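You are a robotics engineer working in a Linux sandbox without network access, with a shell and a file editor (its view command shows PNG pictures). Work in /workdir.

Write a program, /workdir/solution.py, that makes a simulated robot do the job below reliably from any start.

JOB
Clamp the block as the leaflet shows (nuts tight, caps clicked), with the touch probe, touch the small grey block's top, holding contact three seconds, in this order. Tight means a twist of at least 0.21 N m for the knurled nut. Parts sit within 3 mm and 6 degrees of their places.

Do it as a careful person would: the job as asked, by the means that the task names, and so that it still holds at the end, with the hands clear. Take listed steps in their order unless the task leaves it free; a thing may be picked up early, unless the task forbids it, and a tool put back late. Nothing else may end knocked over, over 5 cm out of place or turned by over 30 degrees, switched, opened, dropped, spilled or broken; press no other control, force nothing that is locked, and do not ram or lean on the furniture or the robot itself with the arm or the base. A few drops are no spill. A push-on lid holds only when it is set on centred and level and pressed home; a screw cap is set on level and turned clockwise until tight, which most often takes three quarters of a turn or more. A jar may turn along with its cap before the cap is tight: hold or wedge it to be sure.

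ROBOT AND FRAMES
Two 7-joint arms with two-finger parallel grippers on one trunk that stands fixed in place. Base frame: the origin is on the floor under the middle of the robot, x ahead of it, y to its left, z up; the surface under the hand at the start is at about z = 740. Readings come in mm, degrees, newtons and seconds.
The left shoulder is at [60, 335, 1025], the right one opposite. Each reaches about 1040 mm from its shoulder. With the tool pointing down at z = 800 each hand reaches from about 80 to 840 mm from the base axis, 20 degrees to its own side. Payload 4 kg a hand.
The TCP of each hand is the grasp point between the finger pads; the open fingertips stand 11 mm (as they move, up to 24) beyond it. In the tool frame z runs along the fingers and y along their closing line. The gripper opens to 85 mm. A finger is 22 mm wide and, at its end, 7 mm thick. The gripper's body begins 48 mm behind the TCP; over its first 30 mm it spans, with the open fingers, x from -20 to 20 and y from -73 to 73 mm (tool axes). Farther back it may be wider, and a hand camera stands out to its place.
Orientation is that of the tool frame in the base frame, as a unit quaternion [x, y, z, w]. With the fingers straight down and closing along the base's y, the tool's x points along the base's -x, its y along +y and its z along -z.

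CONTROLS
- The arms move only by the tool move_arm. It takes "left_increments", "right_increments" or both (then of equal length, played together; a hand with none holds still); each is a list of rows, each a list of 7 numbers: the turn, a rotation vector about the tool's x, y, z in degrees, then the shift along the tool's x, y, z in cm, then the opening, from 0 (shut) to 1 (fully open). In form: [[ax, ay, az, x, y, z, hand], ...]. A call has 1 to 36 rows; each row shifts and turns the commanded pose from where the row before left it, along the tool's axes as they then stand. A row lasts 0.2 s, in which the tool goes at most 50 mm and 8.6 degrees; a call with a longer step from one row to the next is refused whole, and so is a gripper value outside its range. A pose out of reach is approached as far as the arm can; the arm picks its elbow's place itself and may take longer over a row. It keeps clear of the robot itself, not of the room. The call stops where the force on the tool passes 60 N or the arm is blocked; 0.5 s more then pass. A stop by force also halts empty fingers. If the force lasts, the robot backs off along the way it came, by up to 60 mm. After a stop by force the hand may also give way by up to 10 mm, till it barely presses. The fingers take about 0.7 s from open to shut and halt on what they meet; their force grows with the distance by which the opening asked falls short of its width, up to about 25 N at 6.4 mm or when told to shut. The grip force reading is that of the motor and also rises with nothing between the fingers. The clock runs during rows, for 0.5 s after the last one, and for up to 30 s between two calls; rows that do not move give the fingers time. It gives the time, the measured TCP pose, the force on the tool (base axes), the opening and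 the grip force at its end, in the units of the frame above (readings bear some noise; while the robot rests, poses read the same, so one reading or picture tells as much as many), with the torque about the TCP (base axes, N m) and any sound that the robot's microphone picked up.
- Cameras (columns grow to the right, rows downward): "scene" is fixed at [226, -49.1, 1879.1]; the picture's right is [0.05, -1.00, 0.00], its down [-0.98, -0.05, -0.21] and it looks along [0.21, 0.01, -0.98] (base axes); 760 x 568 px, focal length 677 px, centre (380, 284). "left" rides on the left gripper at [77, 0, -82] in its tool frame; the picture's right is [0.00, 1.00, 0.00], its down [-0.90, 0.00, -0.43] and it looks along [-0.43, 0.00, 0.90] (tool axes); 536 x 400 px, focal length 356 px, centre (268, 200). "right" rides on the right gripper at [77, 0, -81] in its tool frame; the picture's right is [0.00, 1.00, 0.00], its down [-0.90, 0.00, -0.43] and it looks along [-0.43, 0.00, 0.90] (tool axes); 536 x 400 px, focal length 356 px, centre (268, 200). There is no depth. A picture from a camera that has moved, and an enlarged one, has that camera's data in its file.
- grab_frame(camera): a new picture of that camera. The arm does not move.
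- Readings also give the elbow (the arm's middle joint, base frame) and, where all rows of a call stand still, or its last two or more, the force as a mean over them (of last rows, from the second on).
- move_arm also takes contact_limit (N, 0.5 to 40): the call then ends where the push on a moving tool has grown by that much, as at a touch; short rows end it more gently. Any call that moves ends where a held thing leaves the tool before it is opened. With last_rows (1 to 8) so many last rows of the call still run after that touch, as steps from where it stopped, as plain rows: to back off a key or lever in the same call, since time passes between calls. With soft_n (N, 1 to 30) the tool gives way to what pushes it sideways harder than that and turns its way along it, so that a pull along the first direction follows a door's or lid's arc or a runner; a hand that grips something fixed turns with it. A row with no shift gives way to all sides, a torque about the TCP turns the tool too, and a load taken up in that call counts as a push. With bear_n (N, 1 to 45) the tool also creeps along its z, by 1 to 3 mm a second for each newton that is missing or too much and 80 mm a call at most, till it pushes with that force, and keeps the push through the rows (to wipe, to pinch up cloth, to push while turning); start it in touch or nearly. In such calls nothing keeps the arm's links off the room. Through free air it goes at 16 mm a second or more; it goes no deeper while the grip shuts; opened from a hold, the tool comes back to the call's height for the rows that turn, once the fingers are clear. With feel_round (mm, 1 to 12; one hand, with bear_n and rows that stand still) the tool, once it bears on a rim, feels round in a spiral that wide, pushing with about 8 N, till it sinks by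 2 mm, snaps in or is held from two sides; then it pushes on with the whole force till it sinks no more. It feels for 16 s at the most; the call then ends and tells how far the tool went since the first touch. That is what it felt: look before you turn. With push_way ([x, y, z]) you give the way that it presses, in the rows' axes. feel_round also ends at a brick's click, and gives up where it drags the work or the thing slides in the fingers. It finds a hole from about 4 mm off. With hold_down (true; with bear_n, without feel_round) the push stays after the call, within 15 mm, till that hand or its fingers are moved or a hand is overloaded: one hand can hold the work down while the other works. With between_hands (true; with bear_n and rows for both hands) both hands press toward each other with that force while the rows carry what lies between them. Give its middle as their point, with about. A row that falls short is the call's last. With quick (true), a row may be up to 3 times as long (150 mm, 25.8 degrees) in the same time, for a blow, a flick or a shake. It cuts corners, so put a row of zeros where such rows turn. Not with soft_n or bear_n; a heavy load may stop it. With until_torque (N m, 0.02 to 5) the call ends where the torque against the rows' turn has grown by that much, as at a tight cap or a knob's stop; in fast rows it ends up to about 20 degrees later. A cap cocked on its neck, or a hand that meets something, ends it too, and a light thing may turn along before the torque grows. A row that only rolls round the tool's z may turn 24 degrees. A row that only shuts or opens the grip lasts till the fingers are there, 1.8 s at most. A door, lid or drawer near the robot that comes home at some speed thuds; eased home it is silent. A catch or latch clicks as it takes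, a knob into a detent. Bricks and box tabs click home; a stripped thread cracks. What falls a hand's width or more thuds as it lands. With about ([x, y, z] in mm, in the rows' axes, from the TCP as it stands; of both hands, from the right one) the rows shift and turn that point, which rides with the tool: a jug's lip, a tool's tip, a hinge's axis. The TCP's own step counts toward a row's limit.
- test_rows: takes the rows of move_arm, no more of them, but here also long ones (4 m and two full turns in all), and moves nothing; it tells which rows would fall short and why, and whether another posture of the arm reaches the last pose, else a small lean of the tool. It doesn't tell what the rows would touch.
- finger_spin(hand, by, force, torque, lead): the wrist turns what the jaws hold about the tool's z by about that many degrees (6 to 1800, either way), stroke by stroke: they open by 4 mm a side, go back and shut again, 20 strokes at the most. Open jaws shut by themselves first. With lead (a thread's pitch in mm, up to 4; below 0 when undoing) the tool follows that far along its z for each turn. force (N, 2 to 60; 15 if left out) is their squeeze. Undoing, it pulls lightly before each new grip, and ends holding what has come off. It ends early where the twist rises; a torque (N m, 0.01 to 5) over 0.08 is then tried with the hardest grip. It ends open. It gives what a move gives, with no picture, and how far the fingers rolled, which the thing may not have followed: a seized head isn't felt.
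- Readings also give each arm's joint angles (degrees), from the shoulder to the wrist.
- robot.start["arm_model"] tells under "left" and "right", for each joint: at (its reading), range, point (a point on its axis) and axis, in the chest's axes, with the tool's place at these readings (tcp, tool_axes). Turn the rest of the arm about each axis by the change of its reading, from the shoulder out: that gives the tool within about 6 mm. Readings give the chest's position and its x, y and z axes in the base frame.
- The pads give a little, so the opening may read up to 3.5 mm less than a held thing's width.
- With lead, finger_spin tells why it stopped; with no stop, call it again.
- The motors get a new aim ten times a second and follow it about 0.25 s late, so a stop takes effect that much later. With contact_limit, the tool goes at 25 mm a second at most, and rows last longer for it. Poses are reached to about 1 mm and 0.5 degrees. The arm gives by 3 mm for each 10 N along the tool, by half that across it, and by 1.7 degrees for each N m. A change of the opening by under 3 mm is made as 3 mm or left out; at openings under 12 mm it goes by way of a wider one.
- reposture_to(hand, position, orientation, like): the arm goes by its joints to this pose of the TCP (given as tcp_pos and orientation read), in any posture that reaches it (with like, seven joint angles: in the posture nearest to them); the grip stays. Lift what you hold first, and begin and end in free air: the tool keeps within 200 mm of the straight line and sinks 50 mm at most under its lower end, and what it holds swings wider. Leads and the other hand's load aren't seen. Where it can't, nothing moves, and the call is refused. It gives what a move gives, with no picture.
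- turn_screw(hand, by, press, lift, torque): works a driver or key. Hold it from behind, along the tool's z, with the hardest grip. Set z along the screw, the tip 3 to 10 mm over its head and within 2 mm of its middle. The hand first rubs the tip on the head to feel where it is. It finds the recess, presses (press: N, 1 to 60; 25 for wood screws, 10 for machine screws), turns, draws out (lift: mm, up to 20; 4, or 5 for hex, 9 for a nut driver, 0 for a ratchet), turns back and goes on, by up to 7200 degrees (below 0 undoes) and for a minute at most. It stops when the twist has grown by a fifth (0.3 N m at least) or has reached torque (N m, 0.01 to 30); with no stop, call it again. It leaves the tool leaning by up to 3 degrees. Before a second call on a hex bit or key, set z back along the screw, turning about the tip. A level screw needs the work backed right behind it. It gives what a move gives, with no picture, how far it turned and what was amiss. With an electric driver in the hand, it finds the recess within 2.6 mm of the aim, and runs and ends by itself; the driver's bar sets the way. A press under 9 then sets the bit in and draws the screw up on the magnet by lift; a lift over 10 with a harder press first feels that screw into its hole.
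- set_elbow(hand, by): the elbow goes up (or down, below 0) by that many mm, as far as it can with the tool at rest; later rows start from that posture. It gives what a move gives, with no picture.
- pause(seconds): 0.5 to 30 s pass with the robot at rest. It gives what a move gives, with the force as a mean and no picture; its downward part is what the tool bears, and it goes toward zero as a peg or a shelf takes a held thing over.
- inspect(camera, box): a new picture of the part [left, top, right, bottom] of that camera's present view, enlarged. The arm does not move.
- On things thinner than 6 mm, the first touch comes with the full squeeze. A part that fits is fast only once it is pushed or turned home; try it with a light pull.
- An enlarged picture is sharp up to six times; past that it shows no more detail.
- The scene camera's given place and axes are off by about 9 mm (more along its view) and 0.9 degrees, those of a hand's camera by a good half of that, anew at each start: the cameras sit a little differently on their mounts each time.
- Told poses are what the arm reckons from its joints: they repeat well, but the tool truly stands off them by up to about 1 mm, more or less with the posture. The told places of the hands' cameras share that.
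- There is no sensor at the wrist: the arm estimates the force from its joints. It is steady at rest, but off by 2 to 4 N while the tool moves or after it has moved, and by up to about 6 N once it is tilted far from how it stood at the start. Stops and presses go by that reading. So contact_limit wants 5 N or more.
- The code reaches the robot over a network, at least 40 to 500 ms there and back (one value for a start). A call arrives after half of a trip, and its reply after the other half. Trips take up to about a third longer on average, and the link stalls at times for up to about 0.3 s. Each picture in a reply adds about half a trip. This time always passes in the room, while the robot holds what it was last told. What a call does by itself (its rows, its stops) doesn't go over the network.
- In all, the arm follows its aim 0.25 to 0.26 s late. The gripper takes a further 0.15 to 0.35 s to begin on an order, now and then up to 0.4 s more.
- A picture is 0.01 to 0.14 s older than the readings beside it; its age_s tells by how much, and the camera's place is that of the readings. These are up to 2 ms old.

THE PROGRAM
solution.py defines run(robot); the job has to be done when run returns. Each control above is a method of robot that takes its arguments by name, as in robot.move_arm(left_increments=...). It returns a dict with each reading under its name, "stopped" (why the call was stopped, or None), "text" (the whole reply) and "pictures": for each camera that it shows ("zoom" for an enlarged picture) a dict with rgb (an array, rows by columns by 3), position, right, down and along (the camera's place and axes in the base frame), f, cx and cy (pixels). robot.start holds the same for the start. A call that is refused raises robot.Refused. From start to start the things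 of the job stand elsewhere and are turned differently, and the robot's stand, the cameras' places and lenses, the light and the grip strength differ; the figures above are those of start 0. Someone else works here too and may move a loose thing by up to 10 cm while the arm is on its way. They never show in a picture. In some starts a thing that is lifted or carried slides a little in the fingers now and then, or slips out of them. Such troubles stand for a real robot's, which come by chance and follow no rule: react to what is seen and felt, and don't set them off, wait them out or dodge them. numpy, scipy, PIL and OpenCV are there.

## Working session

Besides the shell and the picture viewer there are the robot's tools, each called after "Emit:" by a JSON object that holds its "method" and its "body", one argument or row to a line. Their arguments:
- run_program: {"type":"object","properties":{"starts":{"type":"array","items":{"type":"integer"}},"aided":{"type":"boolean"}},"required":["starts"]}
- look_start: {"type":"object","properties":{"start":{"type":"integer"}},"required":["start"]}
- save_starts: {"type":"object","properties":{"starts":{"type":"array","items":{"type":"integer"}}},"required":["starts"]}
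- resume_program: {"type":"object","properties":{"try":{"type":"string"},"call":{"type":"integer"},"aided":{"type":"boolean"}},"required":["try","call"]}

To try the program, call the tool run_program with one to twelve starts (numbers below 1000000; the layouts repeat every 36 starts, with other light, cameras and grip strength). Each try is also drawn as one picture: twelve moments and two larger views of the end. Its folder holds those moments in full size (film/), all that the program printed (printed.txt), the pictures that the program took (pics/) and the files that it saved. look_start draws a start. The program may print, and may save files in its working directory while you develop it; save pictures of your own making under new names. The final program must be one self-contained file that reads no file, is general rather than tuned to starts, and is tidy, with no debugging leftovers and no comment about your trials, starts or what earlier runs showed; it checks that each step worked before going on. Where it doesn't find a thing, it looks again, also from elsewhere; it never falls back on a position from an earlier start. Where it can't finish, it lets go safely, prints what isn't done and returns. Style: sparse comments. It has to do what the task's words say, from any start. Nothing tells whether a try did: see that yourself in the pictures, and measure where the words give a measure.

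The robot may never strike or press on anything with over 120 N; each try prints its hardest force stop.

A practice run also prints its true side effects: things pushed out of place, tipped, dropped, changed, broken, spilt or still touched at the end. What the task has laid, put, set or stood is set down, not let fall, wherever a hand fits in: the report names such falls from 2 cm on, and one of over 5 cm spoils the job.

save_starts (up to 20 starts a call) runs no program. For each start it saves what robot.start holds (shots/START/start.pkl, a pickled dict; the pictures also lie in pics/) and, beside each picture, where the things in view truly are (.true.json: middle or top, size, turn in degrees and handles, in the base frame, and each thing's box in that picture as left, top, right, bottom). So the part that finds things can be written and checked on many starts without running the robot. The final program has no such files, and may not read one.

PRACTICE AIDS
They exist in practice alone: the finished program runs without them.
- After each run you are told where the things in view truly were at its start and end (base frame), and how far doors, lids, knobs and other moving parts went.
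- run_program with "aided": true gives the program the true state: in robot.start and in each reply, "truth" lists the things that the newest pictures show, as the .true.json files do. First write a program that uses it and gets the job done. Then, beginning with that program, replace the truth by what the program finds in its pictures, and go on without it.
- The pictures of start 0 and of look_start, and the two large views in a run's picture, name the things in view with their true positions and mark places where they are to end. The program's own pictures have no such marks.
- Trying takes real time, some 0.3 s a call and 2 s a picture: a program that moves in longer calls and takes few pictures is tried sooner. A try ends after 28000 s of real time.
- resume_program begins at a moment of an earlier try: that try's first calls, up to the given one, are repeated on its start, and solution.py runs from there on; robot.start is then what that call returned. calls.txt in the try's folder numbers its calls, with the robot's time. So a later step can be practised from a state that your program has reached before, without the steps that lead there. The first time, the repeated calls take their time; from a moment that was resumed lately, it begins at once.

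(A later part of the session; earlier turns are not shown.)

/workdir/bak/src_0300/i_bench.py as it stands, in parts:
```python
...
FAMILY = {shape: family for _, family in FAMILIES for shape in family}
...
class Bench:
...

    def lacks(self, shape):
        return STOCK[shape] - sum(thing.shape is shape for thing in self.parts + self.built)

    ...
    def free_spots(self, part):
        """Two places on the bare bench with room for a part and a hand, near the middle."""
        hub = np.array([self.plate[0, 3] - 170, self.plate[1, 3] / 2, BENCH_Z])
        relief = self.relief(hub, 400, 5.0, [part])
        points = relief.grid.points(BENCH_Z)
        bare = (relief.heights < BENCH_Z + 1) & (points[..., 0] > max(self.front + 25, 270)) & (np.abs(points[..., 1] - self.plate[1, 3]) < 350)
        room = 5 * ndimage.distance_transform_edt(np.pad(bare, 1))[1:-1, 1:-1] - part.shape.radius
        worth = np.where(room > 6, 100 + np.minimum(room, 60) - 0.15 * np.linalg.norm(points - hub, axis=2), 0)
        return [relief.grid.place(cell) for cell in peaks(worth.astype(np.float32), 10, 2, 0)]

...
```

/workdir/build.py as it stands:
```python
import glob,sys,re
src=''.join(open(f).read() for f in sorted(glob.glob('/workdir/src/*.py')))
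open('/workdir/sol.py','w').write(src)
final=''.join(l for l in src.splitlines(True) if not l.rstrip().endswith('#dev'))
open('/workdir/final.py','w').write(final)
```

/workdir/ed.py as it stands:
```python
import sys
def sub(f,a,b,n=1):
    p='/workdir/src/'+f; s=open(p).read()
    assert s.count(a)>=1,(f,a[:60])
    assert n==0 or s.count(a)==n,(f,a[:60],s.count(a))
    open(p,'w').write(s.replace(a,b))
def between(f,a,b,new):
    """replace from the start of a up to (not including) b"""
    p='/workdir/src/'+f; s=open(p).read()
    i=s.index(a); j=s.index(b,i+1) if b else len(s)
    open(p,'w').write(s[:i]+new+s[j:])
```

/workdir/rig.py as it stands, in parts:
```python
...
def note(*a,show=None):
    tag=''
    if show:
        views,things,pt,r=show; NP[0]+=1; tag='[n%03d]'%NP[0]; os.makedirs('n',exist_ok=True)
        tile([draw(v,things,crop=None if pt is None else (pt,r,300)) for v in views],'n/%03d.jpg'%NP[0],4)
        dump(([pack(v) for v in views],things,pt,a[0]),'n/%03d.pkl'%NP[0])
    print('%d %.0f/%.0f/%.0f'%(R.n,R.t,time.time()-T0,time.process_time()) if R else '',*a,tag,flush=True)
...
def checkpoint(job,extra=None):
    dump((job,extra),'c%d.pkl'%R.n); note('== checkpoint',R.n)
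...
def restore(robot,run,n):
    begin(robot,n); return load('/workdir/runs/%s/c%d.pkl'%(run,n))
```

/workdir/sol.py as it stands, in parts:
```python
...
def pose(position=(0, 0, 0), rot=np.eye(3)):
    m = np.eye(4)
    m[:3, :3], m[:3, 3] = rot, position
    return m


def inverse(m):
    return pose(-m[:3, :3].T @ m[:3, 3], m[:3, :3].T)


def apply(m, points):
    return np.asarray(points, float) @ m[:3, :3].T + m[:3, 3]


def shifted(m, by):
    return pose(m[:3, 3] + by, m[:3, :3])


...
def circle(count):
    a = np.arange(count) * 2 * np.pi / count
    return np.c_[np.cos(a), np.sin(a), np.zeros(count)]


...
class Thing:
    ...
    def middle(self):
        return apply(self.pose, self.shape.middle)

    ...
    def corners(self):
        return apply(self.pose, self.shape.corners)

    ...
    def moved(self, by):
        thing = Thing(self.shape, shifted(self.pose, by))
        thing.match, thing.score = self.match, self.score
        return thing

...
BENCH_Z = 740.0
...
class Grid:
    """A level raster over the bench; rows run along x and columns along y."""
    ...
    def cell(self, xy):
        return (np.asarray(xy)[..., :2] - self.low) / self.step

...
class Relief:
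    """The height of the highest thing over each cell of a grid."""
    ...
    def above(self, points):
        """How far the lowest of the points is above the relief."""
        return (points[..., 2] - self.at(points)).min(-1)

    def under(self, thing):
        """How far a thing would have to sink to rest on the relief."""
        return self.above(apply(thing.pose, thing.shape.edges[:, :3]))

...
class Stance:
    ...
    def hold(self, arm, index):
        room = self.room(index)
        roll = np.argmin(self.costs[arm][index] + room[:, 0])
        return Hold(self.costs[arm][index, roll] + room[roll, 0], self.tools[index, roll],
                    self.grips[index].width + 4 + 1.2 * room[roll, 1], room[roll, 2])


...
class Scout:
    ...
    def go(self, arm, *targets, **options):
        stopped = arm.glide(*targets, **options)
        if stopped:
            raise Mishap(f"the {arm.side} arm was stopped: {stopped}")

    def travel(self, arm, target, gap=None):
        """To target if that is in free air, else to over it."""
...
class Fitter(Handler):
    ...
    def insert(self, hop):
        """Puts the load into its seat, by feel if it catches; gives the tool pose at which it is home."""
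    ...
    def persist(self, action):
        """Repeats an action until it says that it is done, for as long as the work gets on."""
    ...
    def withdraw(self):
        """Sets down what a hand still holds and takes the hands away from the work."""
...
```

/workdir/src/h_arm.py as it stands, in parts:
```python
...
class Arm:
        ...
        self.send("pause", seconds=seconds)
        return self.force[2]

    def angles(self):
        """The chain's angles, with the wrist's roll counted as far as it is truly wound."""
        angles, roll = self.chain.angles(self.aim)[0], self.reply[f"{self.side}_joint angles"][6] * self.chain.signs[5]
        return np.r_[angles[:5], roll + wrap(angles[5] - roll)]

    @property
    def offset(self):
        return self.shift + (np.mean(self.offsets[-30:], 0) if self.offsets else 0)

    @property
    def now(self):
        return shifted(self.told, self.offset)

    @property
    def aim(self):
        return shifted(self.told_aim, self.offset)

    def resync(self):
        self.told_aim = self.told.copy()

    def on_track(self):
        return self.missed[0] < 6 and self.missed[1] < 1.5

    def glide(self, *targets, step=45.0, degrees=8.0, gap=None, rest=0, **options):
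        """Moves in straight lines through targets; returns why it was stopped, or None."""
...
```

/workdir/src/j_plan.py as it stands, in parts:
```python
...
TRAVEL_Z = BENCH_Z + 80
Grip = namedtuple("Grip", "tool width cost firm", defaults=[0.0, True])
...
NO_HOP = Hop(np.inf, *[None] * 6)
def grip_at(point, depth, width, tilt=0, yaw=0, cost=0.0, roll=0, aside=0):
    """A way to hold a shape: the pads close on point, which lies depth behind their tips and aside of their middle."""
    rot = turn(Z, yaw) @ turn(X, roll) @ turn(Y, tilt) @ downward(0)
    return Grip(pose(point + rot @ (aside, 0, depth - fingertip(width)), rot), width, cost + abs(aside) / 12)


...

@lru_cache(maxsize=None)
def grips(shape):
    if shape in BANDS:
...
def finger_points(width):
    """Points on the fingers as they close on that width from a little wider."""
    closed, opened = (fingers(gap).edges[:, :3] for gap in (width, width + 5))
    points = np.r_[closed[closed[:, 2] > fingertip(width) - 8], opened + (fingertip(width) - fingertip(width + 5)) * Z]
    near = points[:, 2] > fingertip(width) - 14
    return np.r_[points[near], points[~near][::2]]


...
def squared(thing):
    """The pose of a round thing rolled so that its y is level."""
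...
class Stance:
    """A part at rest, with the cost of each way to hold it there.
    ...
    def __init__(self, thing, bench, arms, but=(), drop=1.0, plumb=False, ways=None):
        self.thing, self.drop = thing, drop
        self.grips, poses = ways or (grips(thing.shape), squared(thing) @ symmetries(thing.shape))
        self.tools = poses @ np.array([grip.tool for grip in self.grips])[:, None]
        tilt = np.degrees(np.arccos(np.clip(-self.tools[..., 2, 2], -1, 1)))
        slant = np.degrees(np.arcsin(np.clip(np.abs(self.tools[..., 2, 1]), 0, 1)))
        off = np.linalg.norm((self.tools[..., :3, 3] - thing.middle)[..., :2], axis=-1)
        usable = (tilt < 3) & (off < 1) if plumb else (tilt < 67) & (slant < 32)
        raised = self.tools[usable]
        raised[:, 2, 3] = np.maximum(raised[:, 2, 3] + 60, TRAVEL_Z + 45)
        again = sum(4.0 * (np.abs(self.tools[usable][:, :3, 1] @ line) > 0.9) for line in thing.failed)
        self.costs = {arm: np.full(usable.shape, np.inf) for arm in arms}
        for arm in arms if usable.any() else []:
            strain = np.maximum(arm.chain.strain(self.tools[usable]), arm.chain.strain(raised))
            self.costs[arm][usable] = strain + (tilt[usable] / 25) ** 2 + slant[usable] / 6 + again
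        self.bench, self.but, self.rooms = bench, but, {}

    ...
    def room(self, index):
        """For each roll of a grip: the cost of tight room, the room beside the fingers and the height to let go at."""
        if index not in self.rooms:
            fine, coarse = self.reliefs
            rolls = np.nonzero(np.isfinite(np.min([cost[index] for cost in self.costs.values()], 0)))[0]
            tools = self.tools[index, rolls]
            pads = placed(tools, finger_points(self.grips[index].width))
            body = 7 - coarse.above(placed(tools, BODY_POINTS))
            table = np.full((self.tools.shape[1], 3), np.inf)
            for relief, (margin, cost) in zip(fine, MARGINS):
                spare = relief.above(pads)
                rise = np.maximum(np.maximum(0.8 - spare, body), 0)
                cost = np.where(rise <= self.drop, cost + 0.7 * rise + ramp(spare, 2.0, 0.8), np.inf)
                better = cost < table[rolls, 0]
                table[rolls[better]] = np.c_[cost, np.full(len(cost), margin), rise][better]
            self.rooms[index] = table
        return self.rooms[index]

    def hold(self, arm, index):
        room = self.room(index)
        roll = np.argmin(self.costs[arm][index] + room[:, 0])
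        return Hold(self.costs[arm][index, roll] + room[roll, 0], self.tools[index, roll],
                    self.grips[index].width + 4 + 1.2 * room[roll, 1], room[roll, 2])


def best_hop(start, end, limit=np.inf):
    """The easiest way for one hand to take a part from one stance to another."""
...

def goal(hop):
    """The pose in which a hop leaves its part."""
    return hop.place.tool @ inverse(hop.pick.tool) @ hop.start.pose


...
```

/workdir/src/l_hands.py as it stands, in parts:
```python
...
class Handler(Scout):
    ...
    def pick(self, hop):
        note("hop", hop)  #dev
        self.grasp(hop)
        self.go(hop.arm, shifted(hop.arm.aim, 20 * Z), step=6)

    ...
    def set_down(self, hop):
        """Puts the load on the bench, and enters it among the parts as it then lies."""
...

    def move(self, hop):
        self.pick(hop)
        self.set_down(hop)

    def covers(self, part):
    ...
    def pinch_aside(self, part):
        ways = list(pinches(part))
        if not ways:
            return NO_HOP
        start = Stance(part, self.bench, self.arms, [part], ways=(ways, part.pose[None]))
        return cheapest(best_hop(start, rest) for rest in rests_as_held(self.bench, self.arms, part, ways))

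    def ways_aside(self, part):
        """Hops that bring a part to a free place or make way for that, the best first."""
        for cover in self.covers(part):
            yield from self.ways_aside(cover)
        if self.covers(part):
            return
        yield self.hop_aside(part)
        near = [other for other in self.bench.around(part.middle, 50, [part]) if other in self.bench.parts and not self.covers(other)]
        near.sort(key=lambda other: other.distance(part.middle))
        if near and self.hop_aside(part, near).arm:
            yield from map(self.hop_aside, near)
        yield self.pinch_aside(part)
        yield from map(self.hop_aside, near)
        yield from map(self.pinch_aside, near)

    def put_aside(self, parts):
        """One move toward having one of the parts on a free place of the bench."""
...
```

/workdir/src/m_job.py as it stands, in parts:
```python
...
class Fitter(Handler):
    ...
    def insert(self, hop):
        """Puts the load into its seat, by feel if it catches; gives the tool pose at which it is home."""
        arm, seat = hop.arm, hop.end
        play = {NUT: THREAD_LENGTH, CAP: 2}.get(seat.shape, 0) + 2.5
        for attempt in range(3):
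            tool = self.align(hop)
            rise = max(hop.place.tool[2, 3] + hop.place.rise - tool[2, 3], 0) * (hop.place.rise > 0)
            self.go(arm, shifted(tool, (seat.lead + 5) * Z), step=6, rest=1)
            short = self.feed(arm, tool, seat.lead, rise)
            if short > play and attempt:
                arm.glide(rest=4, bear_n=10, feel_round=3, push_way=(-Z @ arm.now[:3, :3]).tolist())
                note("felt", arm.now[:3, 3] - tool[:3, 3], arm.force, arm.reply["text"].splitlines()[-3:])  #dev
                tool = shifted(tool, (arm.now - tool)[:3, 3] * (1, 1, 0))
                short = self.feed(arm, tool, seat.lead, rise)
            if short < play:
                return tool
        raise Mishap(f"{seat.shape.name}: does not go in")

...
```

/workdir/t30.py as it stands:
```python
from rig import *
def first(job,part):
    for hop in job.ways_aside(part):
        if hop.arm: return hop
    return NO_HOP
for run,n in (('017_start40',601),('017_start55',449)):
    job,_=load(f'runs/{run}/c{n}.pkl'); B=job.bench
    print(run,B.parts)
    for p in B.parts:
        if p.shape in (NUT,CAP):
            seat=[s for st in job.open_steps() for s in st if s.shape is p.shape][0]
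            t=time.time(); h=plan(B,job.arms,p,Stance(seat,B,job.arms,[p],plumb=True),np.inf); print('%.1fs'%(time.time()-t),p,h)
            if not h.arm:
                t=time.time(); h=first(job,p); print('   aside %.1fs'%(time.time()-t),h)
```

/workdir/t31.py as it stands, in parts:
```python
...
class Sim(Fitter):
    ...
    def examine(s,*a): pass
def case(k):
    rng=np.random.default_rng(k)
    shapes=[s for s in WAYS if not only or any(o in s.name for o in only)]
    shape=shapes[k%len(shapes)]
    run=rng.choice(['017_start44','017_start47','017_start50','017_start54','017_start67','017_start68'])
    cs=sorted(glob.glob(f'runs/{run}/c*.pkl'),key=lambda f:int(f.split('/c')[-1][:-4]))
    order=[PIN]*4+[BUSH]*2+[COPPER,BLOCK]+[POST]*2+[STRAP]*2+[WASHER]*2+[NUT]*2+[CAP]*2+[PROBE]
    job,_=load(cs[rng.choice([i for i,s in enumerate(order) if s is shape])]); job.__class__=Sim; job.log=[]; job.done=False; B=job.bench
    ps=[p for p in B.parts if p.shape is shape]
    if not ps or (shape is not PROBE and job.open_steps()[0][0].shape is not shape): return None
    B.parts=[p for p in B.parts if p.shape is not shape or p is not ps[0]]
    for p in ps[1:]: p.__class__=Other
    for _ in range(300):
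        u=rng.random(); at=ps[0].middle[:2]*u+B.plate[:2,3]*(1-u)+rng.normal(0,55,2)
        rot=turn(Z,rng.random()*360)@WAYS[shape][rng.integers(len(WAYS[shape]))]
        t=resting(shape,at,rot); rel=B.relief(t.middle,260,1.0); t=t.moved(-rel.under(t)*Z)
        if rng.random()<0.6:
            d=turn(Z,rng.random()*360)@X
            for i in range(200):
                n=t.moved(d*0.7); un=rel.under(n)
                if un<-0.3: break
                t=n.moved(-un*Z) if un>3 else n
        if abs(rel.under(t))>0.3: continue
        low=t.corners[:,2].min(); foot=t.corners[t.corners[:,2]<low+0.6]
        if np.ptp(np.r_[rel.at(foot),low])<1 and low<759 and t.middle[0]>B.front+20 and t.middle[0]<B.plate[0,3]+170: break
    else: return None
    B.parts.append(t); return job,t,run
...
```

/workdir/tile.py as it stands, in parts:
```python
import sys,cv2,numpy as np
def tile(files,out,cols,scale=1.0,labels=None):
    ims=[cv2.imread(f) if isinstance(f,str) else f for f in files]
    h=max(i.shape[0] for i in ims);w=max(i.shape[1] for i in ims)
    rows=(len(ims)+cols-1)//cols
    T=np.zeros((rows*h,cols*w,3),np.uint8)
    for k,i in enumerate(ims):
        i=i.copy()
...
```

View /workdir/v/a.png

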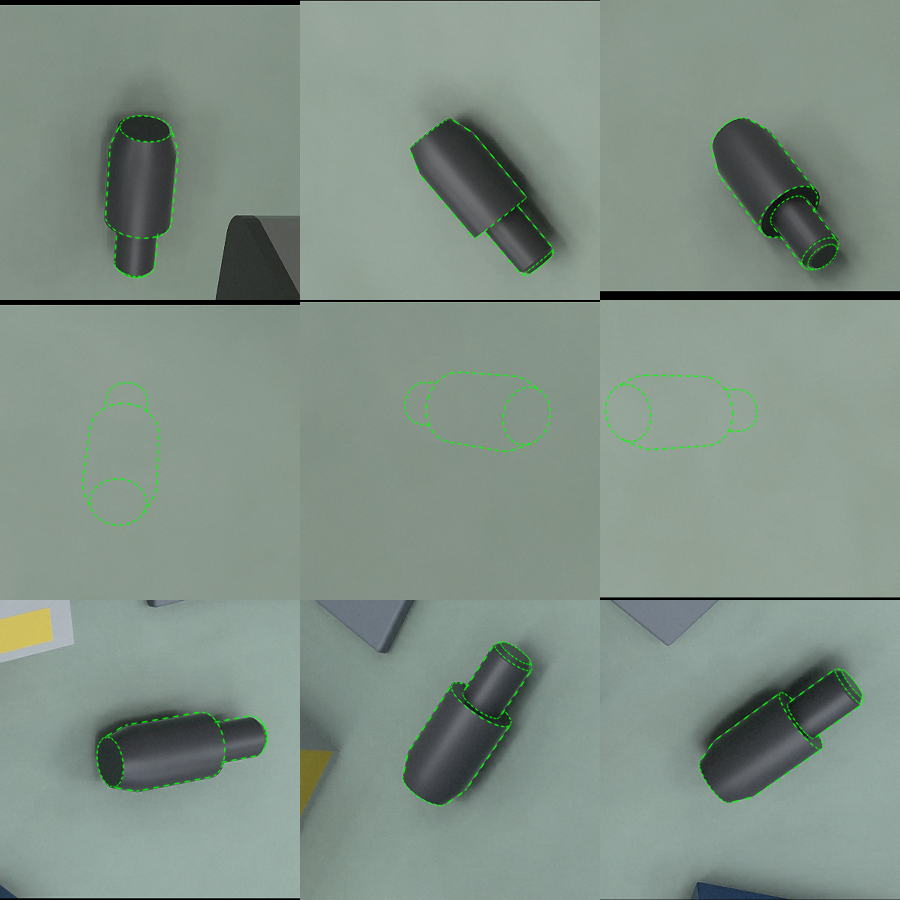

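```bash
cd /workdir && python3 - <<'EOF'
from ed import *
sub('j_plan.py','''@lru_cache(maxsize=None)
def symmetries(shape):''','''def presses(part):
    """Ways to set the shut fingertips on a part's top."""
    top = Relief([part], Grid(part.middle[:2] - 90, part.middle[:2] + 90, 1.0))
    for yaw, tilt, off in itertools.product(range(0, 360, 20), (0, -20, 20), np.r_[[0 * Z], 5 * circle(8)]):
        tool = grip_at(part.middle + off, 0, 0, tilt, yaw).tool
        tool = shifted(tool, -top.above(apply(tool, finger_points(0))) * Z)
        yield Grip(inverse(part.pose) @ tool, 0, np.linalg.norm(off) / 3 + abs(tilt) / 10, False)


@lru_cache(maxsize=None)
def symmetries(shape):''')
sub('j_plan.py','''def goal(hop):''','''def slides(bench, part):
    """Places with more room, or nearer to the middle, that a part can be slid to; the best first."""
    relief = bench.relief(part.middle, 180, 1.0, [part])
    room = ndimage.distance_transform_edt(relief.heights < part.corners[:, 2].min() + 2.5)

    def worth(thing):
        nearest = room[tuple(relief.grid.cell(thing.corners).astype(int).T)].min()
        return min(nearest, 25) - 0.1 * np.linalg.norm(thing.middle - bench.hub) - 0.3 * max(relief.under(thing), 0)
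    floor, ends = min(relief.under(part), 0) - 1.5, []
    for way in circle(24):
        track = list(itertools.takewhile(lambda thing: relief.under(thing) > floor, (part.moved(way * far) for far in range(4, 45, 4))))
        ends += track[2:][-1:]
    return sorted((end for end in ends if worth(end) > worth(part) + 2), key=worth, reverse=True)


def goal(hop):''')
sub('i_bench.py','''        hub = np.array([self.plate[0, 3] - 170, self.plate[1, 3] / 2, BENCH_Z])
        relief = self.relief(hub, 400, 5.0, [part])''','''        relief = self.relief(self.hub, 400, 5.0, [part])''')
sub('i_bench.py','np.linalg.norm(points - hub, axis=2)','np.linalg.norm(points - self.hub, axis=2)')
sub('i_bench.py','''    def lacks(self, shape):''','''    @property
    def hub(self):
        """The place on the bench that both hands reach best."""
        return np.array([self.plate[0, 3] - 170, self.plate[1, 3] / 2, BENCH_Z])

    def lacks(self, shape):''')
sub('l_hands.py','''    def move(self, hop):
        self.pick(hop)
        self.set_down(hop)
''','''    def drag(self, hop):
        """Slides a part along under the shut fingertips."""
        note("drag", hop)  #dev
        arm, tool = hop.arm, hop.pick.tool
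        self.travel(arm, tool, 0)
        self.go(arm, shifted(tool, 10 * Z), step=25, rest=1)
        arm.glide(shifted(tool, -2 * Z), step=1.5, contact_limit=6)
        way = hop.end.middle - hop.start.middle
        arm.glide(arm.aim, arm.aim, shifted(arm.aim, way), step=3, bear_n=6, push_way=arm.down())
        note("dragged", arm.now[:3, 3] - tool[:3, 3], way, arm.force)  #dev
        self.go(arm, shifted(arm.aim, 15 * Z), step=6)
        self.bench.parts.remove(hop.start)
        self.examine(FAMILY[hop.end.shape], hop.end.middle - way / 4, hop.end)

    def move(self, hop):
        if hop.grip.width:
            self.pick(hop)
            self.set_down(hop)
        else:
            self.drag(hop)
''')
sub('l_hands.py','''    def ways_aside(self, part):''','''    def drag_aside(self, part):
        ways = list(presses(part))
        start, *ends = (Stance(thing, self.bench, self.arms, [part], 0.0, ways=(ways, thing.pose[None]))
                        for thing in [part] + slides(self.bench, part)[:6])
        return next((hop for hop in (best_hop(start, end) for end in ends) if hop.arm), NO_HOP)

    def ways_aside(self, part):''')
sub('l_hands.py','''        yield self.pinch_aside(part)
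''','''        yield self.pinch_aside(part)
        yield self.drag_aside(part)
''')
sub('h_arm.py','''    def on_track(self):''','''    def down(self):
        """Straight down, in the tool's axes."""
        return (-Z @ self.now[:3, :3]).tolist()

    def on_track(self):''')
sub('m_job.py','push_way=(-Z @ arm.now[:3, :3]).tolist()','push_way=arm.down()')
EOF
python3 build.py; sed -i 's/ and low<759//; s/('"''"' if hop.grip.firm else '"' PINCH'"')/('"''"' if hop.grip.firm else '"' PINCH'"' if hop.grip.width else '"' DRAG'"')/' t31.py; grep -n "DRAG" t31.py | cut -c1-200; for k in 43 78 1006 1017 1029 1057 1068 1069 1077; do python3 t31.py $k 1 | cut -c1-220; done
```

```text
11:        s.log.append(repr(hop)+('' if hop.grip.firm else ' PINCH' if hop.grip.width else ' DRAG')); s.bench.parts.remove(hop.start); s.bench.parts.append(Thing(hop.start.shape,goal(hop))); s.busy=h
43 ok 2 17s <washer [565.0, -60.2, 742.1] t0 h0 m1.00> [ -30. -141.  -16.] 017_start54 
78 ok 3 10s <plate [467.1, -50.2, 743.0] t0 h-89 m1.00> [-128. -179.  -15.] 017_start67 
1006 ok 4 25s <clamp [491.0, 111.1, 751.0] t90 h-82 m1.00> [-104.   30.   -7.] 017_start54 
       15.2 left grip 0 c2.6 <cap [477.2, 99.9, 748.1] t0 h-67 m0.61> (c2.3 yaw14 tilt0 open23 rise0.0) -> <cap [425.2, -34.5, 748.0] t0 h0 m1.00> (c0.3 yaw-45 tilt0 open27 rise0.0)
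       10.0 left grip 90 c0.0 <clamp [491.0, 111.1, 751.0] t90 h-82 m1.00> (c0.0 yaw-19 tilt0 open11 rise0.0) -> <clamp [459.9, 80.0, 751.0] t90 h-82 m1.00> (c0.0 yaw-19 tilt0 open11 rise0.0) DRAG
       51.1 right grip 90 c6.4 <clamp [459.9, 80.0, 751.0] t90 h-82 m1.00> (c5.2 yaw97 tilt45 open23 rise0.0) -> <clamp [380.2, -134.5, 779.0] t90 h-135 m1.00> (c3.3 yaw-44 tilt44 open23 rise0.0)
       26.2 left grip 29 c4.5 <clamp [380.2, -134.5, 779.0] t89 h3 m1.00> (c8.1 yaw-135 tilt59 open33 rise0.0) -> <clamp [595.2, 158.0, 775.9] t0 h-89 m1.00> (c1.6 yaw-89 tilt29 open33 rise0.0)
1017 FAIL grey block: no grip fits 1 7s <block [762.0, -93.8, 758.1] t105 h77 m1.00> [ 168. -124.    0.] 017_start68 
       13.3 right grip 122 c2.0 <block [762.0, -93.8, 758.1] t105 h77 m1.00> (c0.6 yaw20 tilt19 open11 rise0.0) -> <block [726.0, -93.8, 758.1] t105 h77 m1.00> (c0.6 yaw20 tilt19 open11 rise0.0) DRAG
1029 ok 3 8s <probe [691.8, -180.6, 753.7] t88 h40 m1.00> [  97. -262.   -4.] 017_start54 
1057 FAIL grey block: no grip fits 0 4s <block [737.9, -92.8, 758.1] t105 h60 m1.00> [ 144. -123.    0.] 017_start68 
1068 FAIL copper plate: no grip fits 2 10s <plate [770.4, 30.9, 743.0] t0 h91 m1.00> [124.  51. -15.] 017_start44 
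       14.0 right grip 29 c0.0 <post [807.2, -20.1, 753.4] t0 h-172 m0.81> (c2.5 yaw164 tilt30 open30 rise0.0) -> <post [476.0, -110.2, 753.4] t0 h0 m1.00> (c1.4 yaw29 tilt29 open30 rise0.0)
       13.3 right grip 19 c2.0 <plate [770.4, 30.9, 743.0] t0 h91 m1.00> (c0.6 yaw20 tilt19 open11 rise0.0) -> <plate [792.4, -7.2, 743.0] t0 h91 m1.00> (c0.7 yaw20 tilt19 open11 rise0.0) DRAG
1069 ok 2 5s <probe [714.9, -503.9, 753.7] t88 h-106 m1.00> [ 120. -585.   -4.] 017_start54 
1077 ok 2 4s <block [733.2, -316.0, 758.1] t105 h-42 m1.00> [ 138. -445.    0.] 017_start67 
```

```bash
cd /workdir && sed -i 's/at=ps\[0\].middle\[:2\]\*u+B.plate\[:2,3\]\*(1-u)+rng.normal(0,55,2)/u=u*u; at=ps[0].middle[:2]*u+B.plate[:2,3]*(1-u)+rng.normal(0,45,2)/' t31.py; (timeout 500 python3 t31.py 2000 200 > v/mc0.txt 2>&1 &) ; timeout 500 python3 t31.py 3000 200 > v/mc1.txt 2>&1; sleep 2; cat v/mc0.txt v/mc1.txt | grep -v '^ ' | awk '{print $2,$3}' | sort | uniq -c; grep -h -v ' ok ' v/mc0.txt v/mc1.txt | grep -v '^ ' | cut -c1-220 | head -70
```

```text
      2 FAIL washer:
     76 ok 1
     64 ok 2
     27 ok 3
      4 ok 4
2073 FAIL washer: no grip fits 0 8s <washer [514.9, 167.5, 742.1] t0 h0 m1.00> [-30. 137. -16.] 017_start47 
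3033 FAIL washer: no grip fits 0 8s <washer [572.8, 172.9, 742.1] t0 h0 m1.00> [ 28. 142. -16.] 017_start47 
```

```bash
cd /workdir && cat > t35.py <<'EOF'
import sys
ks=sys.argv[1:]; sys.argv=['x','0','0']
from t31 import *
ims=[]
for k in ks:
    job,t,run=case(int(k)); B=job.bench
    r=B.relief(t.middle,100,0.5); im=cv2.applyColorMap(np.clip((r.heights-740)*5,0,255).astype(np.uint8),cv2.COLORMAP_JET)[::-1,::-1]; ims.append(im)
    ends=slides(B,t); ways=list(presses(t)); s=Stance(t,B,job.arms,[t],0.0,ways=(ways,t.pose[None]))
    print(t,ends[:3],min(s.hold(a,i).cost for a in job.arms for i in range(len(ways))))
cv2.imwrite('v/a.png',np.hstack(ims))
EOF
python3 t35.py 2073 3033
```

```text
<washer [514.9, 167.5, 742.1] t0 h0 m1.00> [<washer [470.9, 167.5, 742.1] t0 h0 m1.00>] inf
<washer [572.8, 172.9, 742.1] t0 h0 m1.00> [] inf
```

View /workdir/v/a.png

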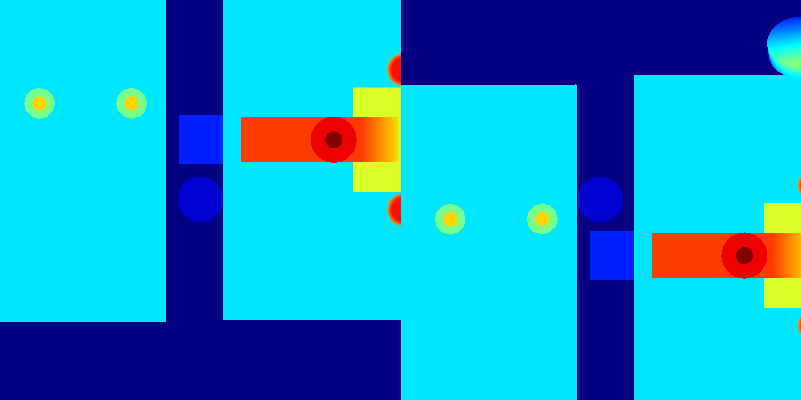

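```bash
cd /workdir && python3 - <<'EOF'
from ed import *
sub('j_plan.py','itertools.product(range(0, 360, 20), (0, -20, 20), np.r_[[0 * Z], 5 * circle(8)])','itertools.product(range(0, 360, 15), (0, -20, 20), np.r_[[0 * Z], 3 * circle(8), 6 * circle(8)])')
sub('j_plan.py','''def slides(bench, part):
    """Places with more room, or nearer to the middle, that a part can be slid to; the best first."""''','''def slides(bench, part, gain):
    """Places that a part can be slid to, where it gains that much in room and nearness to the middle; the best first."""''')
sub('j_plan.py','worth(part) + 2)','worth(part) + gain)')
sub('l_hands.py','def drag_aside(self, part):','def drag_aside(self, part, gain):')
sub('l_hands.py','slides(self.bench, part)[:6]','slides(self.bench, part, gain)[:6]')
sub('l_hands.py','yield self.drag_aside(part)','yield self.drag_aside(part, 2)')
sub('l_hands.py','''        yield from map(self.pinch_aside, near)
''','''        yield from map(self.pinch_aside, near)
        yield self.drag_aside(part, -np.inf)
''')
EOF
python3 build.py; for k in 2073 3033; do python3 t31.py $k 1 | cut -c1-220; done; cat devsol.py; ls runs | tail -3
```

```text
2073 ok 3 11s <washer [514.9, 167.5, 742.1] t0 h0 m1.00> [-30. 137. -16.] 017_start47 
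3033 ok 3 11s <washer [572.8, 172.9, 742.1] t0 h0 m1.00> [ 28. 142. -16.] 017_start47 
import sys; sys.path.insert(0,'/workdir')
import rig, sol, traceback
def run(robot):
    try: sol.run(rig.begin(robot))
    except Exception: print(traceback.format_exc())
017_start61
017_start67
017_start68
```

```bash
cd /workdir && cat > res.py <<'EOF'
import sys
run,n=sys.argv[1:3]; extra=sys.argv[3] if len(sys.argv)>3 else 'pass'
open('solution.py','w').write(f'''import sys; sys.path.insert(0,'/workdir')
import rig, sol, traceback
from sol import *
def run(robot):
    job,_=rig.restore(robot,'{run}',{n})
    for arm in job.arms: arm.robot=rig.R
    try:
        {extra}
        for action in (job.build, job.probe, job.put_back):
            job.persist(action); rig.checkpoint(job)
    except Exception: print(traceback.format_exc())
    job.withdraw()
''')
EOF
python3 res.py 017_start55 449 "job.move(job.drag_aside(job.loose(PROBE)[0],-99))"; tail -3 runs/017_start55/calls.txt; sed -n 447,451p runs/017_start55/calls.txt | cut -c1-150
```

```text
502 1034.8 s move_arm
503 1034.9 s inspect
504 1044.5 s move_arm
447 909.4 s move_arm
448 910.2 s move_arm
449 910.3 s inspect
450 915.6 s move_arm
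451 915.8 s inspect
```

Emit:
{"method": "resume_program", "body": {
  "try": "017_start55",
  "call": 449
}}

```text
start 55: the program ran to its end; ended at 1467 s after 214 calls; force stops 0; side effects: none; picture: runs/018_start55/film.png
truly, at the start (base frame, mm): locating pin middle [687.0, 117.0, 760.0], turned 29.0 degrees; locating pin middle [402.0, -52.0, 760.0], turned 63.0 degrees; locating pin middle [443.0, 286.0, 760.0], turned 43.0 degrees; locating pin middle [435.0, 332.0, 760.0], turned 138.0 degrees; copper chill plate middle [535.0, -238.0, 755.0], turned -90.0 degrees; small grey block middle [647.0, -243.0, 781.0], turned -172.0 degrees; heel post middle [450.0, -129.0, 753.0], turned 22.0 degrees; brass bush middle [426.0, -5.0, 746.0], turned -12.0 degrees; small strap clamp middle [776.0, -203.0, 746.0], turned 63.0 degrees; thick washer middle [614.0, 151.0, 767.0], turned 90.0 degrees; heel post middle [713.0, 184.0, 753.0], turned -45.0 degrees; brass bush middle [540.0, 17.0, 764.0], turned -160.0 degrees; small strap clamp middle [858.0, -274.0, 746.0], turned -107.0 degrees; thick washer middle [614.0, 197.0, 767.0], turned 90.0 degrees; knurled nut middle [476.0, 154.0, 748.0], turned 84.0 degrees; spatter cap middle [628.0, 114.0, 748.0], turned 174.0 degrees
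truly, at the end (base frame, mm): locating pin middle [630.0, -55.0, 763.0], turned -2.0 degrees; locating pin middle [630.0, 15.0, 763.0], turned 78.0 degrees; locating pin middle [560.0, 15.0, 763.0], turned -2.0 degrees; locating pin middle [560.0, -55.0, 763.0], turned 94.0 degrees; copper chill plate middle [595.0, -20.0, 761.0], turned -90.0 degrees; small grey block middle [595.0, -20.0, 795.0], turned -90.0 degrees; brass bush middle [595.0, 50.0, 764.0], turned 6.0 degrees; small strap clamp middle [595.0, 57.0, 776.0], turned 89.0 degrees; thick washer middle [595.0, -89.0, 784.0], turned 61.0 degrees; heel post middle [595.0, 85.0, 756.0], turned -91.0 degrees; brass bush middle [595.0, -90.0, 764.0], turned 176.0 degrees; small strap clamp middle [595.0, -97.0, 776.0], turned -90.0 degrees; thick washer middle [595.0, 50.0, 784.0], turned 65.0 degrees; knurled nut middle [595.0, 50.0, 794.0], turned 15.0 degrees; spatter cap middle [595.0, -90.0, 815.0], turned -110.0 degrees; knurled nut middle [595.0, -90.0, 794.0], turned 179.0 degrees
```

```bash
cd /workdir; ./lg 018_start55 210 | grep -v 'built\|plate error\|feed\| down ' 
```

```text
449 0 drag 10.0 right grip 90 c0.0 <probe [610.3, -358.6, 753.5] t90 h57 m0.54> (c0.0 yaw0 tilt0 open11 rise0.0) -> <probe [599.0, -401.1, 753.5] t90 h57 m0.54> (c0.0 yaw0 tilt0 open11 rise0.0) 
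454 924 dragged [-8.9 -39.86 -0.82] [-11.39 -42.5 0. ] [-0.6 2.3 4.5] 
462 934 examine [601.8 -390.52 753.51] <probe [600.7, -398.9, 753.7] t90 h57 m0.52> [35, 35, 36] [n001]
462 934 hop 51.9 left grip 105 c4.6 <nut [618.1, 316.9, 754.2] t89 h103 m0.53> (c7.1 yaw-80 tilt21 open37 rise0.7) -> <nut [424.7, -9.4, 755.2] t90 h135 m1.00> (c0.4 yaw-45 tilt14 open42 rise0.0) 
465 945 sight <nut [618.2, 316.9, 754.2] t89 h104 m0.63> [0.11 0.06 0. ] [n002]
468 950 shut 29.9 30.4 [-0.35 -0.83 -0.2 ] [-1.7 -0.3 1.9] 
472 955 load 0.59 0.59 [-0.47 -0.16 0.13] [0. -0.26 0. ] 29.9 [n003]
483 971 examine [424.75 -9.39 755.2 ] <nut [427.6, -7.5, 755.2] t90 h132 m0.55> [35, 35, 36] [n004]
483 971 == checkpoint 483 
483 971 hop 29.8 right grip 45 c0.2 <nut [427.6, -7.5, 755.2] t90 h132 m0.55> (c3.4 yaw132 tilt45 open42 rise0.0) -> <nut [729.7, -209.4, 748.0] t0 h0 m1.00> (c4.2 yaw90 tilt45 open42 rise0.0) 
486 985 sight <nut [427.0, -7.4, 755.2] t90 h132 m0.69> [-0.63 0.07 -0. ] [n005]
489 991 shut 28.7 30.4 [-0.07 -0.41 0.4 ] [-0.9 -0.5 0.8] 
493 999 load 0.68 0.68 [1.11 -0.03 0.42] [-0. -0.2 -0. ] 28.7 [n006]
498 1006 hop 10.0 right grip 0 c0.0 <nut [729.7, -209.4, 748.0] t0 h0 m1.00> (c0.0 yaw14 tilt0 open42 rise0.0) -> <nut [594.8, -88.8, 793.8] t0 h0 m1.00> (c0.0 yaw29 tilt0 open42 rise0.0) 
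500 1011 sight <nut [730.2, -209.4, 748.0] t0 h78 m0.69> [0.48 -0.01 -0. ] [n007]
503 1015 shut 29.9 30.4 [-0.15 0.2 -0.29] [-0.5 -0.2 -0.6] 
508 1021 load 0.71 0.71 [-0.04 -0.01 0.47] [0. 0.26 0. ] 29.9 [n008]
514 1095 spin [-0.49 -0.62 3.93] 44.9 [0.5 -1. 1.1] [0.07 -0.03 0.13] None ['chest position: [-0.0, 0.1, 1024.8]', 'chest axes: [[1.0, 0.0, 0.0], [0.0, 1.0, 0.0], [0.0, 0.0, 1.0]]', 'fingers rolled: 910.0', 'st
516 1156 spin [-0.69 -0.42 -1.87] 44.9 [1.9 -2.4 0. ] [0.24 0.16 -0.04] None ['chest position: [-0.0, 0.1, 1024.8]', 'chest axes: [[1.0, 0.0, 0.0], [0.0, 1.0, 0.0], [0.0, 0.0, 1.0]]', 'fingers rolled: 720.0', '
518 1226 spin [0.11 -0.32 0.03] 45.2 [0.6 -1.3 -0.9] [0.12 -0.12 -0.04] the twist at the wrist rose to the torque asked for ['chest axes: [[1.0, 0.0, 0.0], [0.0, 1.0, 0.0], [0.0, 0.0, 1.0]]', 'fingers rolled: 5
523 1230 confirm <nut [594.7, -88.6, 793.2] t0 h152 m0.72> [-0.09 0.18 -0.63] True [n009]
523 1230 == checkpoint 523 
523 1230 hop 33.2 left grip 14 c5.1 <cap [595.1, 316.7, 748.1] t0 h-124 m0.45> (c2.7 yaw-89 tilt15 open23 rise0.0) -> <cap [424.7, -9.4, 748.0] t0 h0 m1.00> (c0.4 yaw-45 tilt14 open27 rise0.0) 
526 1243 sight <cap [594.3, 317.0, 748.1] t0 h-109 m0.42> [-0.88 0.36 0. ] [n010]
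529 1248 shut 16.0 16 [0.31 0.27 0.95] [-1.5 -0.6 1.1] 
533 1253 load 0.73 0.73 [-0.05 0.05 0.17] [-0. -0.14 0. ] 16.0 [n011]
538 1261 hop 13.0 left grip 0 c0.8 <cap [424.7, -9.4, 748.0] t0 h163 m1.00> (c0.3 yaw-45 tilt0 open27 rise0.0) -> <cap [594.7, 51.2, 814.2] t0 h0 m1.00> (c2.0 yaw-30 tilt0 open23 rise0.0) 
540 1263 sight <cap [424.7, -10.1, 748.0] t0 h-55 m0.61> [-0.06 -0.7 -0. ] [n012]
543 1268 shut 16.0 16 [0.18 0.3 0.06] [-0.4 -1.5 1.1] 
548 1273 load 0.61 0.61 [-0.31 0.06 0.02] [0.01 -0.12 0. ] 16.0 [n013]
554 1282 >> heard: snap 
554 1282 press [594.58 51.11 833. ] [-4.9 1. 11.9] 
558 1286 confirm <cap [594.5, 51.0, 815.5] t0 h-75 m0.41> [-0.24 -0.21 1.28] True [n014]
558 1286 == checkpoint 558 
559 1287 hop 21.6 left grip 91 c8.2 <cap [627.7, 115.2, 747.9] t91 h83 m0.67> (c3.4 yaw-90 tilt0 open24 rise0.0) -> <cap [424.7, -9.4, 748.1] t91 h83 m1.00> (c0.0 yaw-30 tilt0 open28 rise0.0) 
561 1295 sight <cap [627.4, 115.1, 747.9] t91 h84 m0.57> [-0.32 -0.12 0. ] [n015]
564 1300 shut 15.1 17 [0.65 -0.51 -0.42] [-1.5 -1.6 3.1] 
578 1323 examine [424.75 -9.39 748.1 ] <cap [423.8, -9.5, 748.0] t89 h147 m0.72> [35, 35, 36] [n016]
578 1323 hop 41.0 right grip 45 c4.4 <cap [423.8, -9.5, 748.0] t89 h147 m0.72> (c4.9 yaw147 tilt44 open27 rise0.6) -> <cap [724.7, -204.4, 748.0] t0 h0 m1.00> (c6.7 yaw90 tilt45 open27 rise2.1) 
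581 1339 sight <cap [423.2, -9.9, 748.0] t89 h148 m0.65> [-0.67 -0.43 -0. ] [n017]
584 1344 shut 15.6 16 [-0.42 0.2 0.02] [0. -1.2 0.3] 
588 1353 load 0.68 0.68 [0.07 -0.39 0.06] [-0.01 -0.04 -0.01] 15.6 [n018]
599 1369 examine [724.75 -204.39 748. ] <cap [725.4, -204.6, 748.1] t0 h178 m0.76> [36, 35, 37] [n019]
599 1369 hop 13.0 right grip 0 c0.8 <cap [725.4, -204.6, 748.1] t0 h178 m0.76> (c0.2 yaw14 tilt0 open27 rise0.0) -> <cap [594.8, -88.8, 814.2] t0 h0 m1.00> (c2.0 yaw29 tilt0 open23 rise0.0) 
601 1376 sight <cap [725.7, -204.9, 748.1] t0 h84 m0.65> [0.38 -0.29 -0. ] [n020]
604 1380 shut 15.6 16 [0.25 -0.13 -0.3 ] [0.3 -1.6 0.2] 
609 1386 load 0.64 0.64 [0.21 -0.25 0.16] [-0. -0.09 -0. ] 15.6 [n021]
615 1395 >> heard: snap 
615 1395 press [595. -88.65 833.15] [-4. -3.8 11.6] 
619 1399 confirm <cap [594.6, -88.5, 815.0] t0 h67 m0.37> [-0.2 0.23 0.83] True [n022]
619 1399 == checkpoint 619 
620 1400 hop 18.2 right grip 45 c0.5 <probe [600.7, -398.9, 753.7] t90 h57 m0.52> (c3.5 yaw57 tilt45 open37 rise0.0) -> <probe [594.7, -18.8, 887.2] t0 h0 m1.00> (c4.2 yaw119 tilt44 open37 rise0.0) 
621 1403 off track right (np.float64(7.69613858350538), np.float64(0.13195097371705936)) ["right joints allow a turn about the tool's z of: [250.0, -140.0]", 'chest position: [-0.0, 0.1, 1024.8]', 'chest axes: 
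623 1404 sight <probe [602.2, -397.0, 753.7] t90 h56 m0.42> [1.42 1.83 -0. ] [n023]
626 1409 shut 25.7 25.4 [0.06 -0.05 -0.12] [-2.5 -1. 0.5] 
631 1418 load 0.13 0.22 [-2.52 0.06 4.18] [7.02 0.93 -7.13] 25.7 [n024]
635 1425 touch None [0.66 0.18 -1.89] -6.1 [-4.1 0.4 -2.5] 
648 1440 held [0.56 -0.02 -1.99] -6.1 [np.float64(0.1), np.float64(0.2), np.float64(0.2), np.float64(0.1)] [n025]
651 1446 load 0.16 0.16 [-0.2 0.02 -0.06] [6.95 0.13 -7.19] 25.7 [n026]
662 1464 examine [600.74 -398.86 753.73] <probe [599.9, -400.2, 752.6] t91 h58 m0.50> [36, 35, 35] [n027]
662 1464 == checkpoint 662 
662 1464 == checkpoint 662 
```

View /workdir/runs/018_start55/film.png

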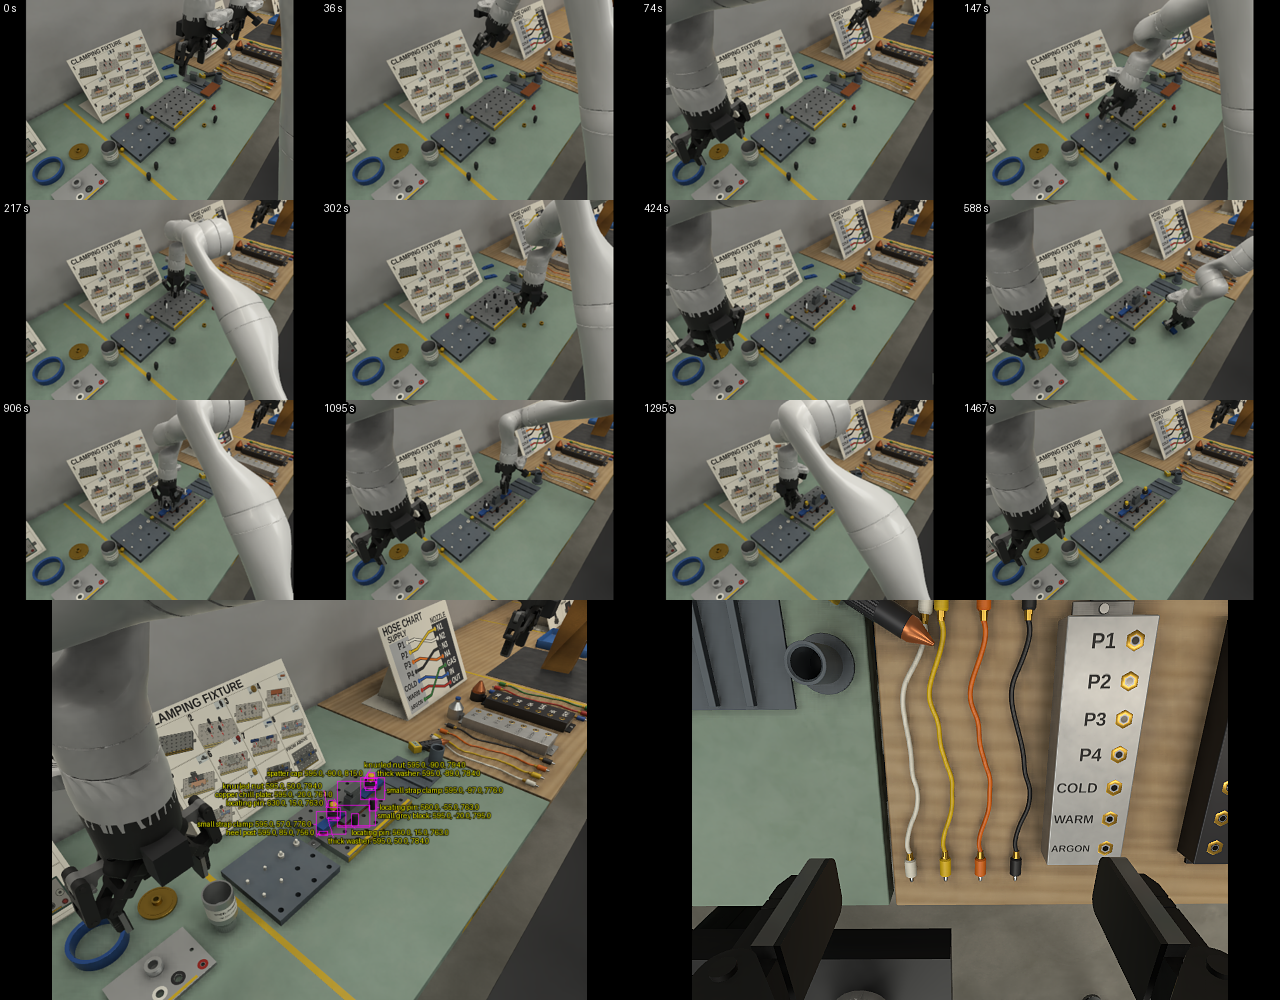

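```bash
cd /workdir && python3 - <<'EOF'
from ed import *
between('j_plan.py',"        self.grips, poses = ways or","        self.bench, self.but, self.rooms",'''        self.grips, self.poses = ways or (grips(thing.shape), squared(thing) @ symmetries(thing.shape))
        tools = self.poses @ np.array([grip.tool for grip in self.grips])[:, None]
        tilt = np.degrees(np.arccos(np.clip(-tools[..., 2, 2], -1, 1)))
        slant = np.degrees(np.arcsin(np.clip(np.abs(tools[..., 2, 1]), 0, 1)))
        off = np.linalg.norm((tools[..., :3, 3] - thing.middle)[..., :2], axis=-1)
        usable = (tilt < 3) & (off < 1) if plumb else (tilt < 67) & (slant < 32)
        tools, raised = tools[usable], tools[usable]
        raised[:, 2, 3] = np.maximum(raised[:, 2, 3] + 60, TRAVEL_Z + 45)
        again = sum(4.0 * (np.abs(tools[:, :3, 1] @ line) > 0.9) for line in thing.failed)
        self.costs = {arm: np.full(usable.shape, np.inf) for arm in arms}
        for arm in arms if usable.any() else []:
            strain = np.maximum(arm.chain.strain(tools), arm.chain.strain(raised))
            self.costs[arm][usable] = strain + (tilt[usable] / 25) ** 2 + slant[usable] / 6 + again
''')
sub('j_plan.py','tools = self.tools[index, rolls]','tools = self.poses[rolls] @ self.grips[index].tool')
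sub('j_plan.py','np.full((self.tools.shape[1], 3), np.inf)','np.full((len(self.poses), 3), np.inf)')
sub('j_plan.py','room[roll, 0], self.tools[index, roll],','room[roll, 0], self.poses[roll] @ self.grips[index].tool,')
EOF
python3 build.py; /usr/bin/time -v python3 t30.py 2>&1 | grep -v '^\s' | cut -c1-150;  python3 -c "
import resource,runpy
runpy.run_path('t30.py'); print(resource.getrusage(0).ru_maxrss/1024)" | tail -1; cp devsol.py solution.py; cp -r src bak/src_0320; (while true; do free -m | awk 'NR==2{print $3}' >> v/mem.txt; sleep 20; done > /dev/null 2>&1 &) ; : > v/mem.txt; ps aux | grep -c 'sleep 20'
```

```text
bash: line 189: /usr/bin/time: No such file or directory
135.8359375
1
```

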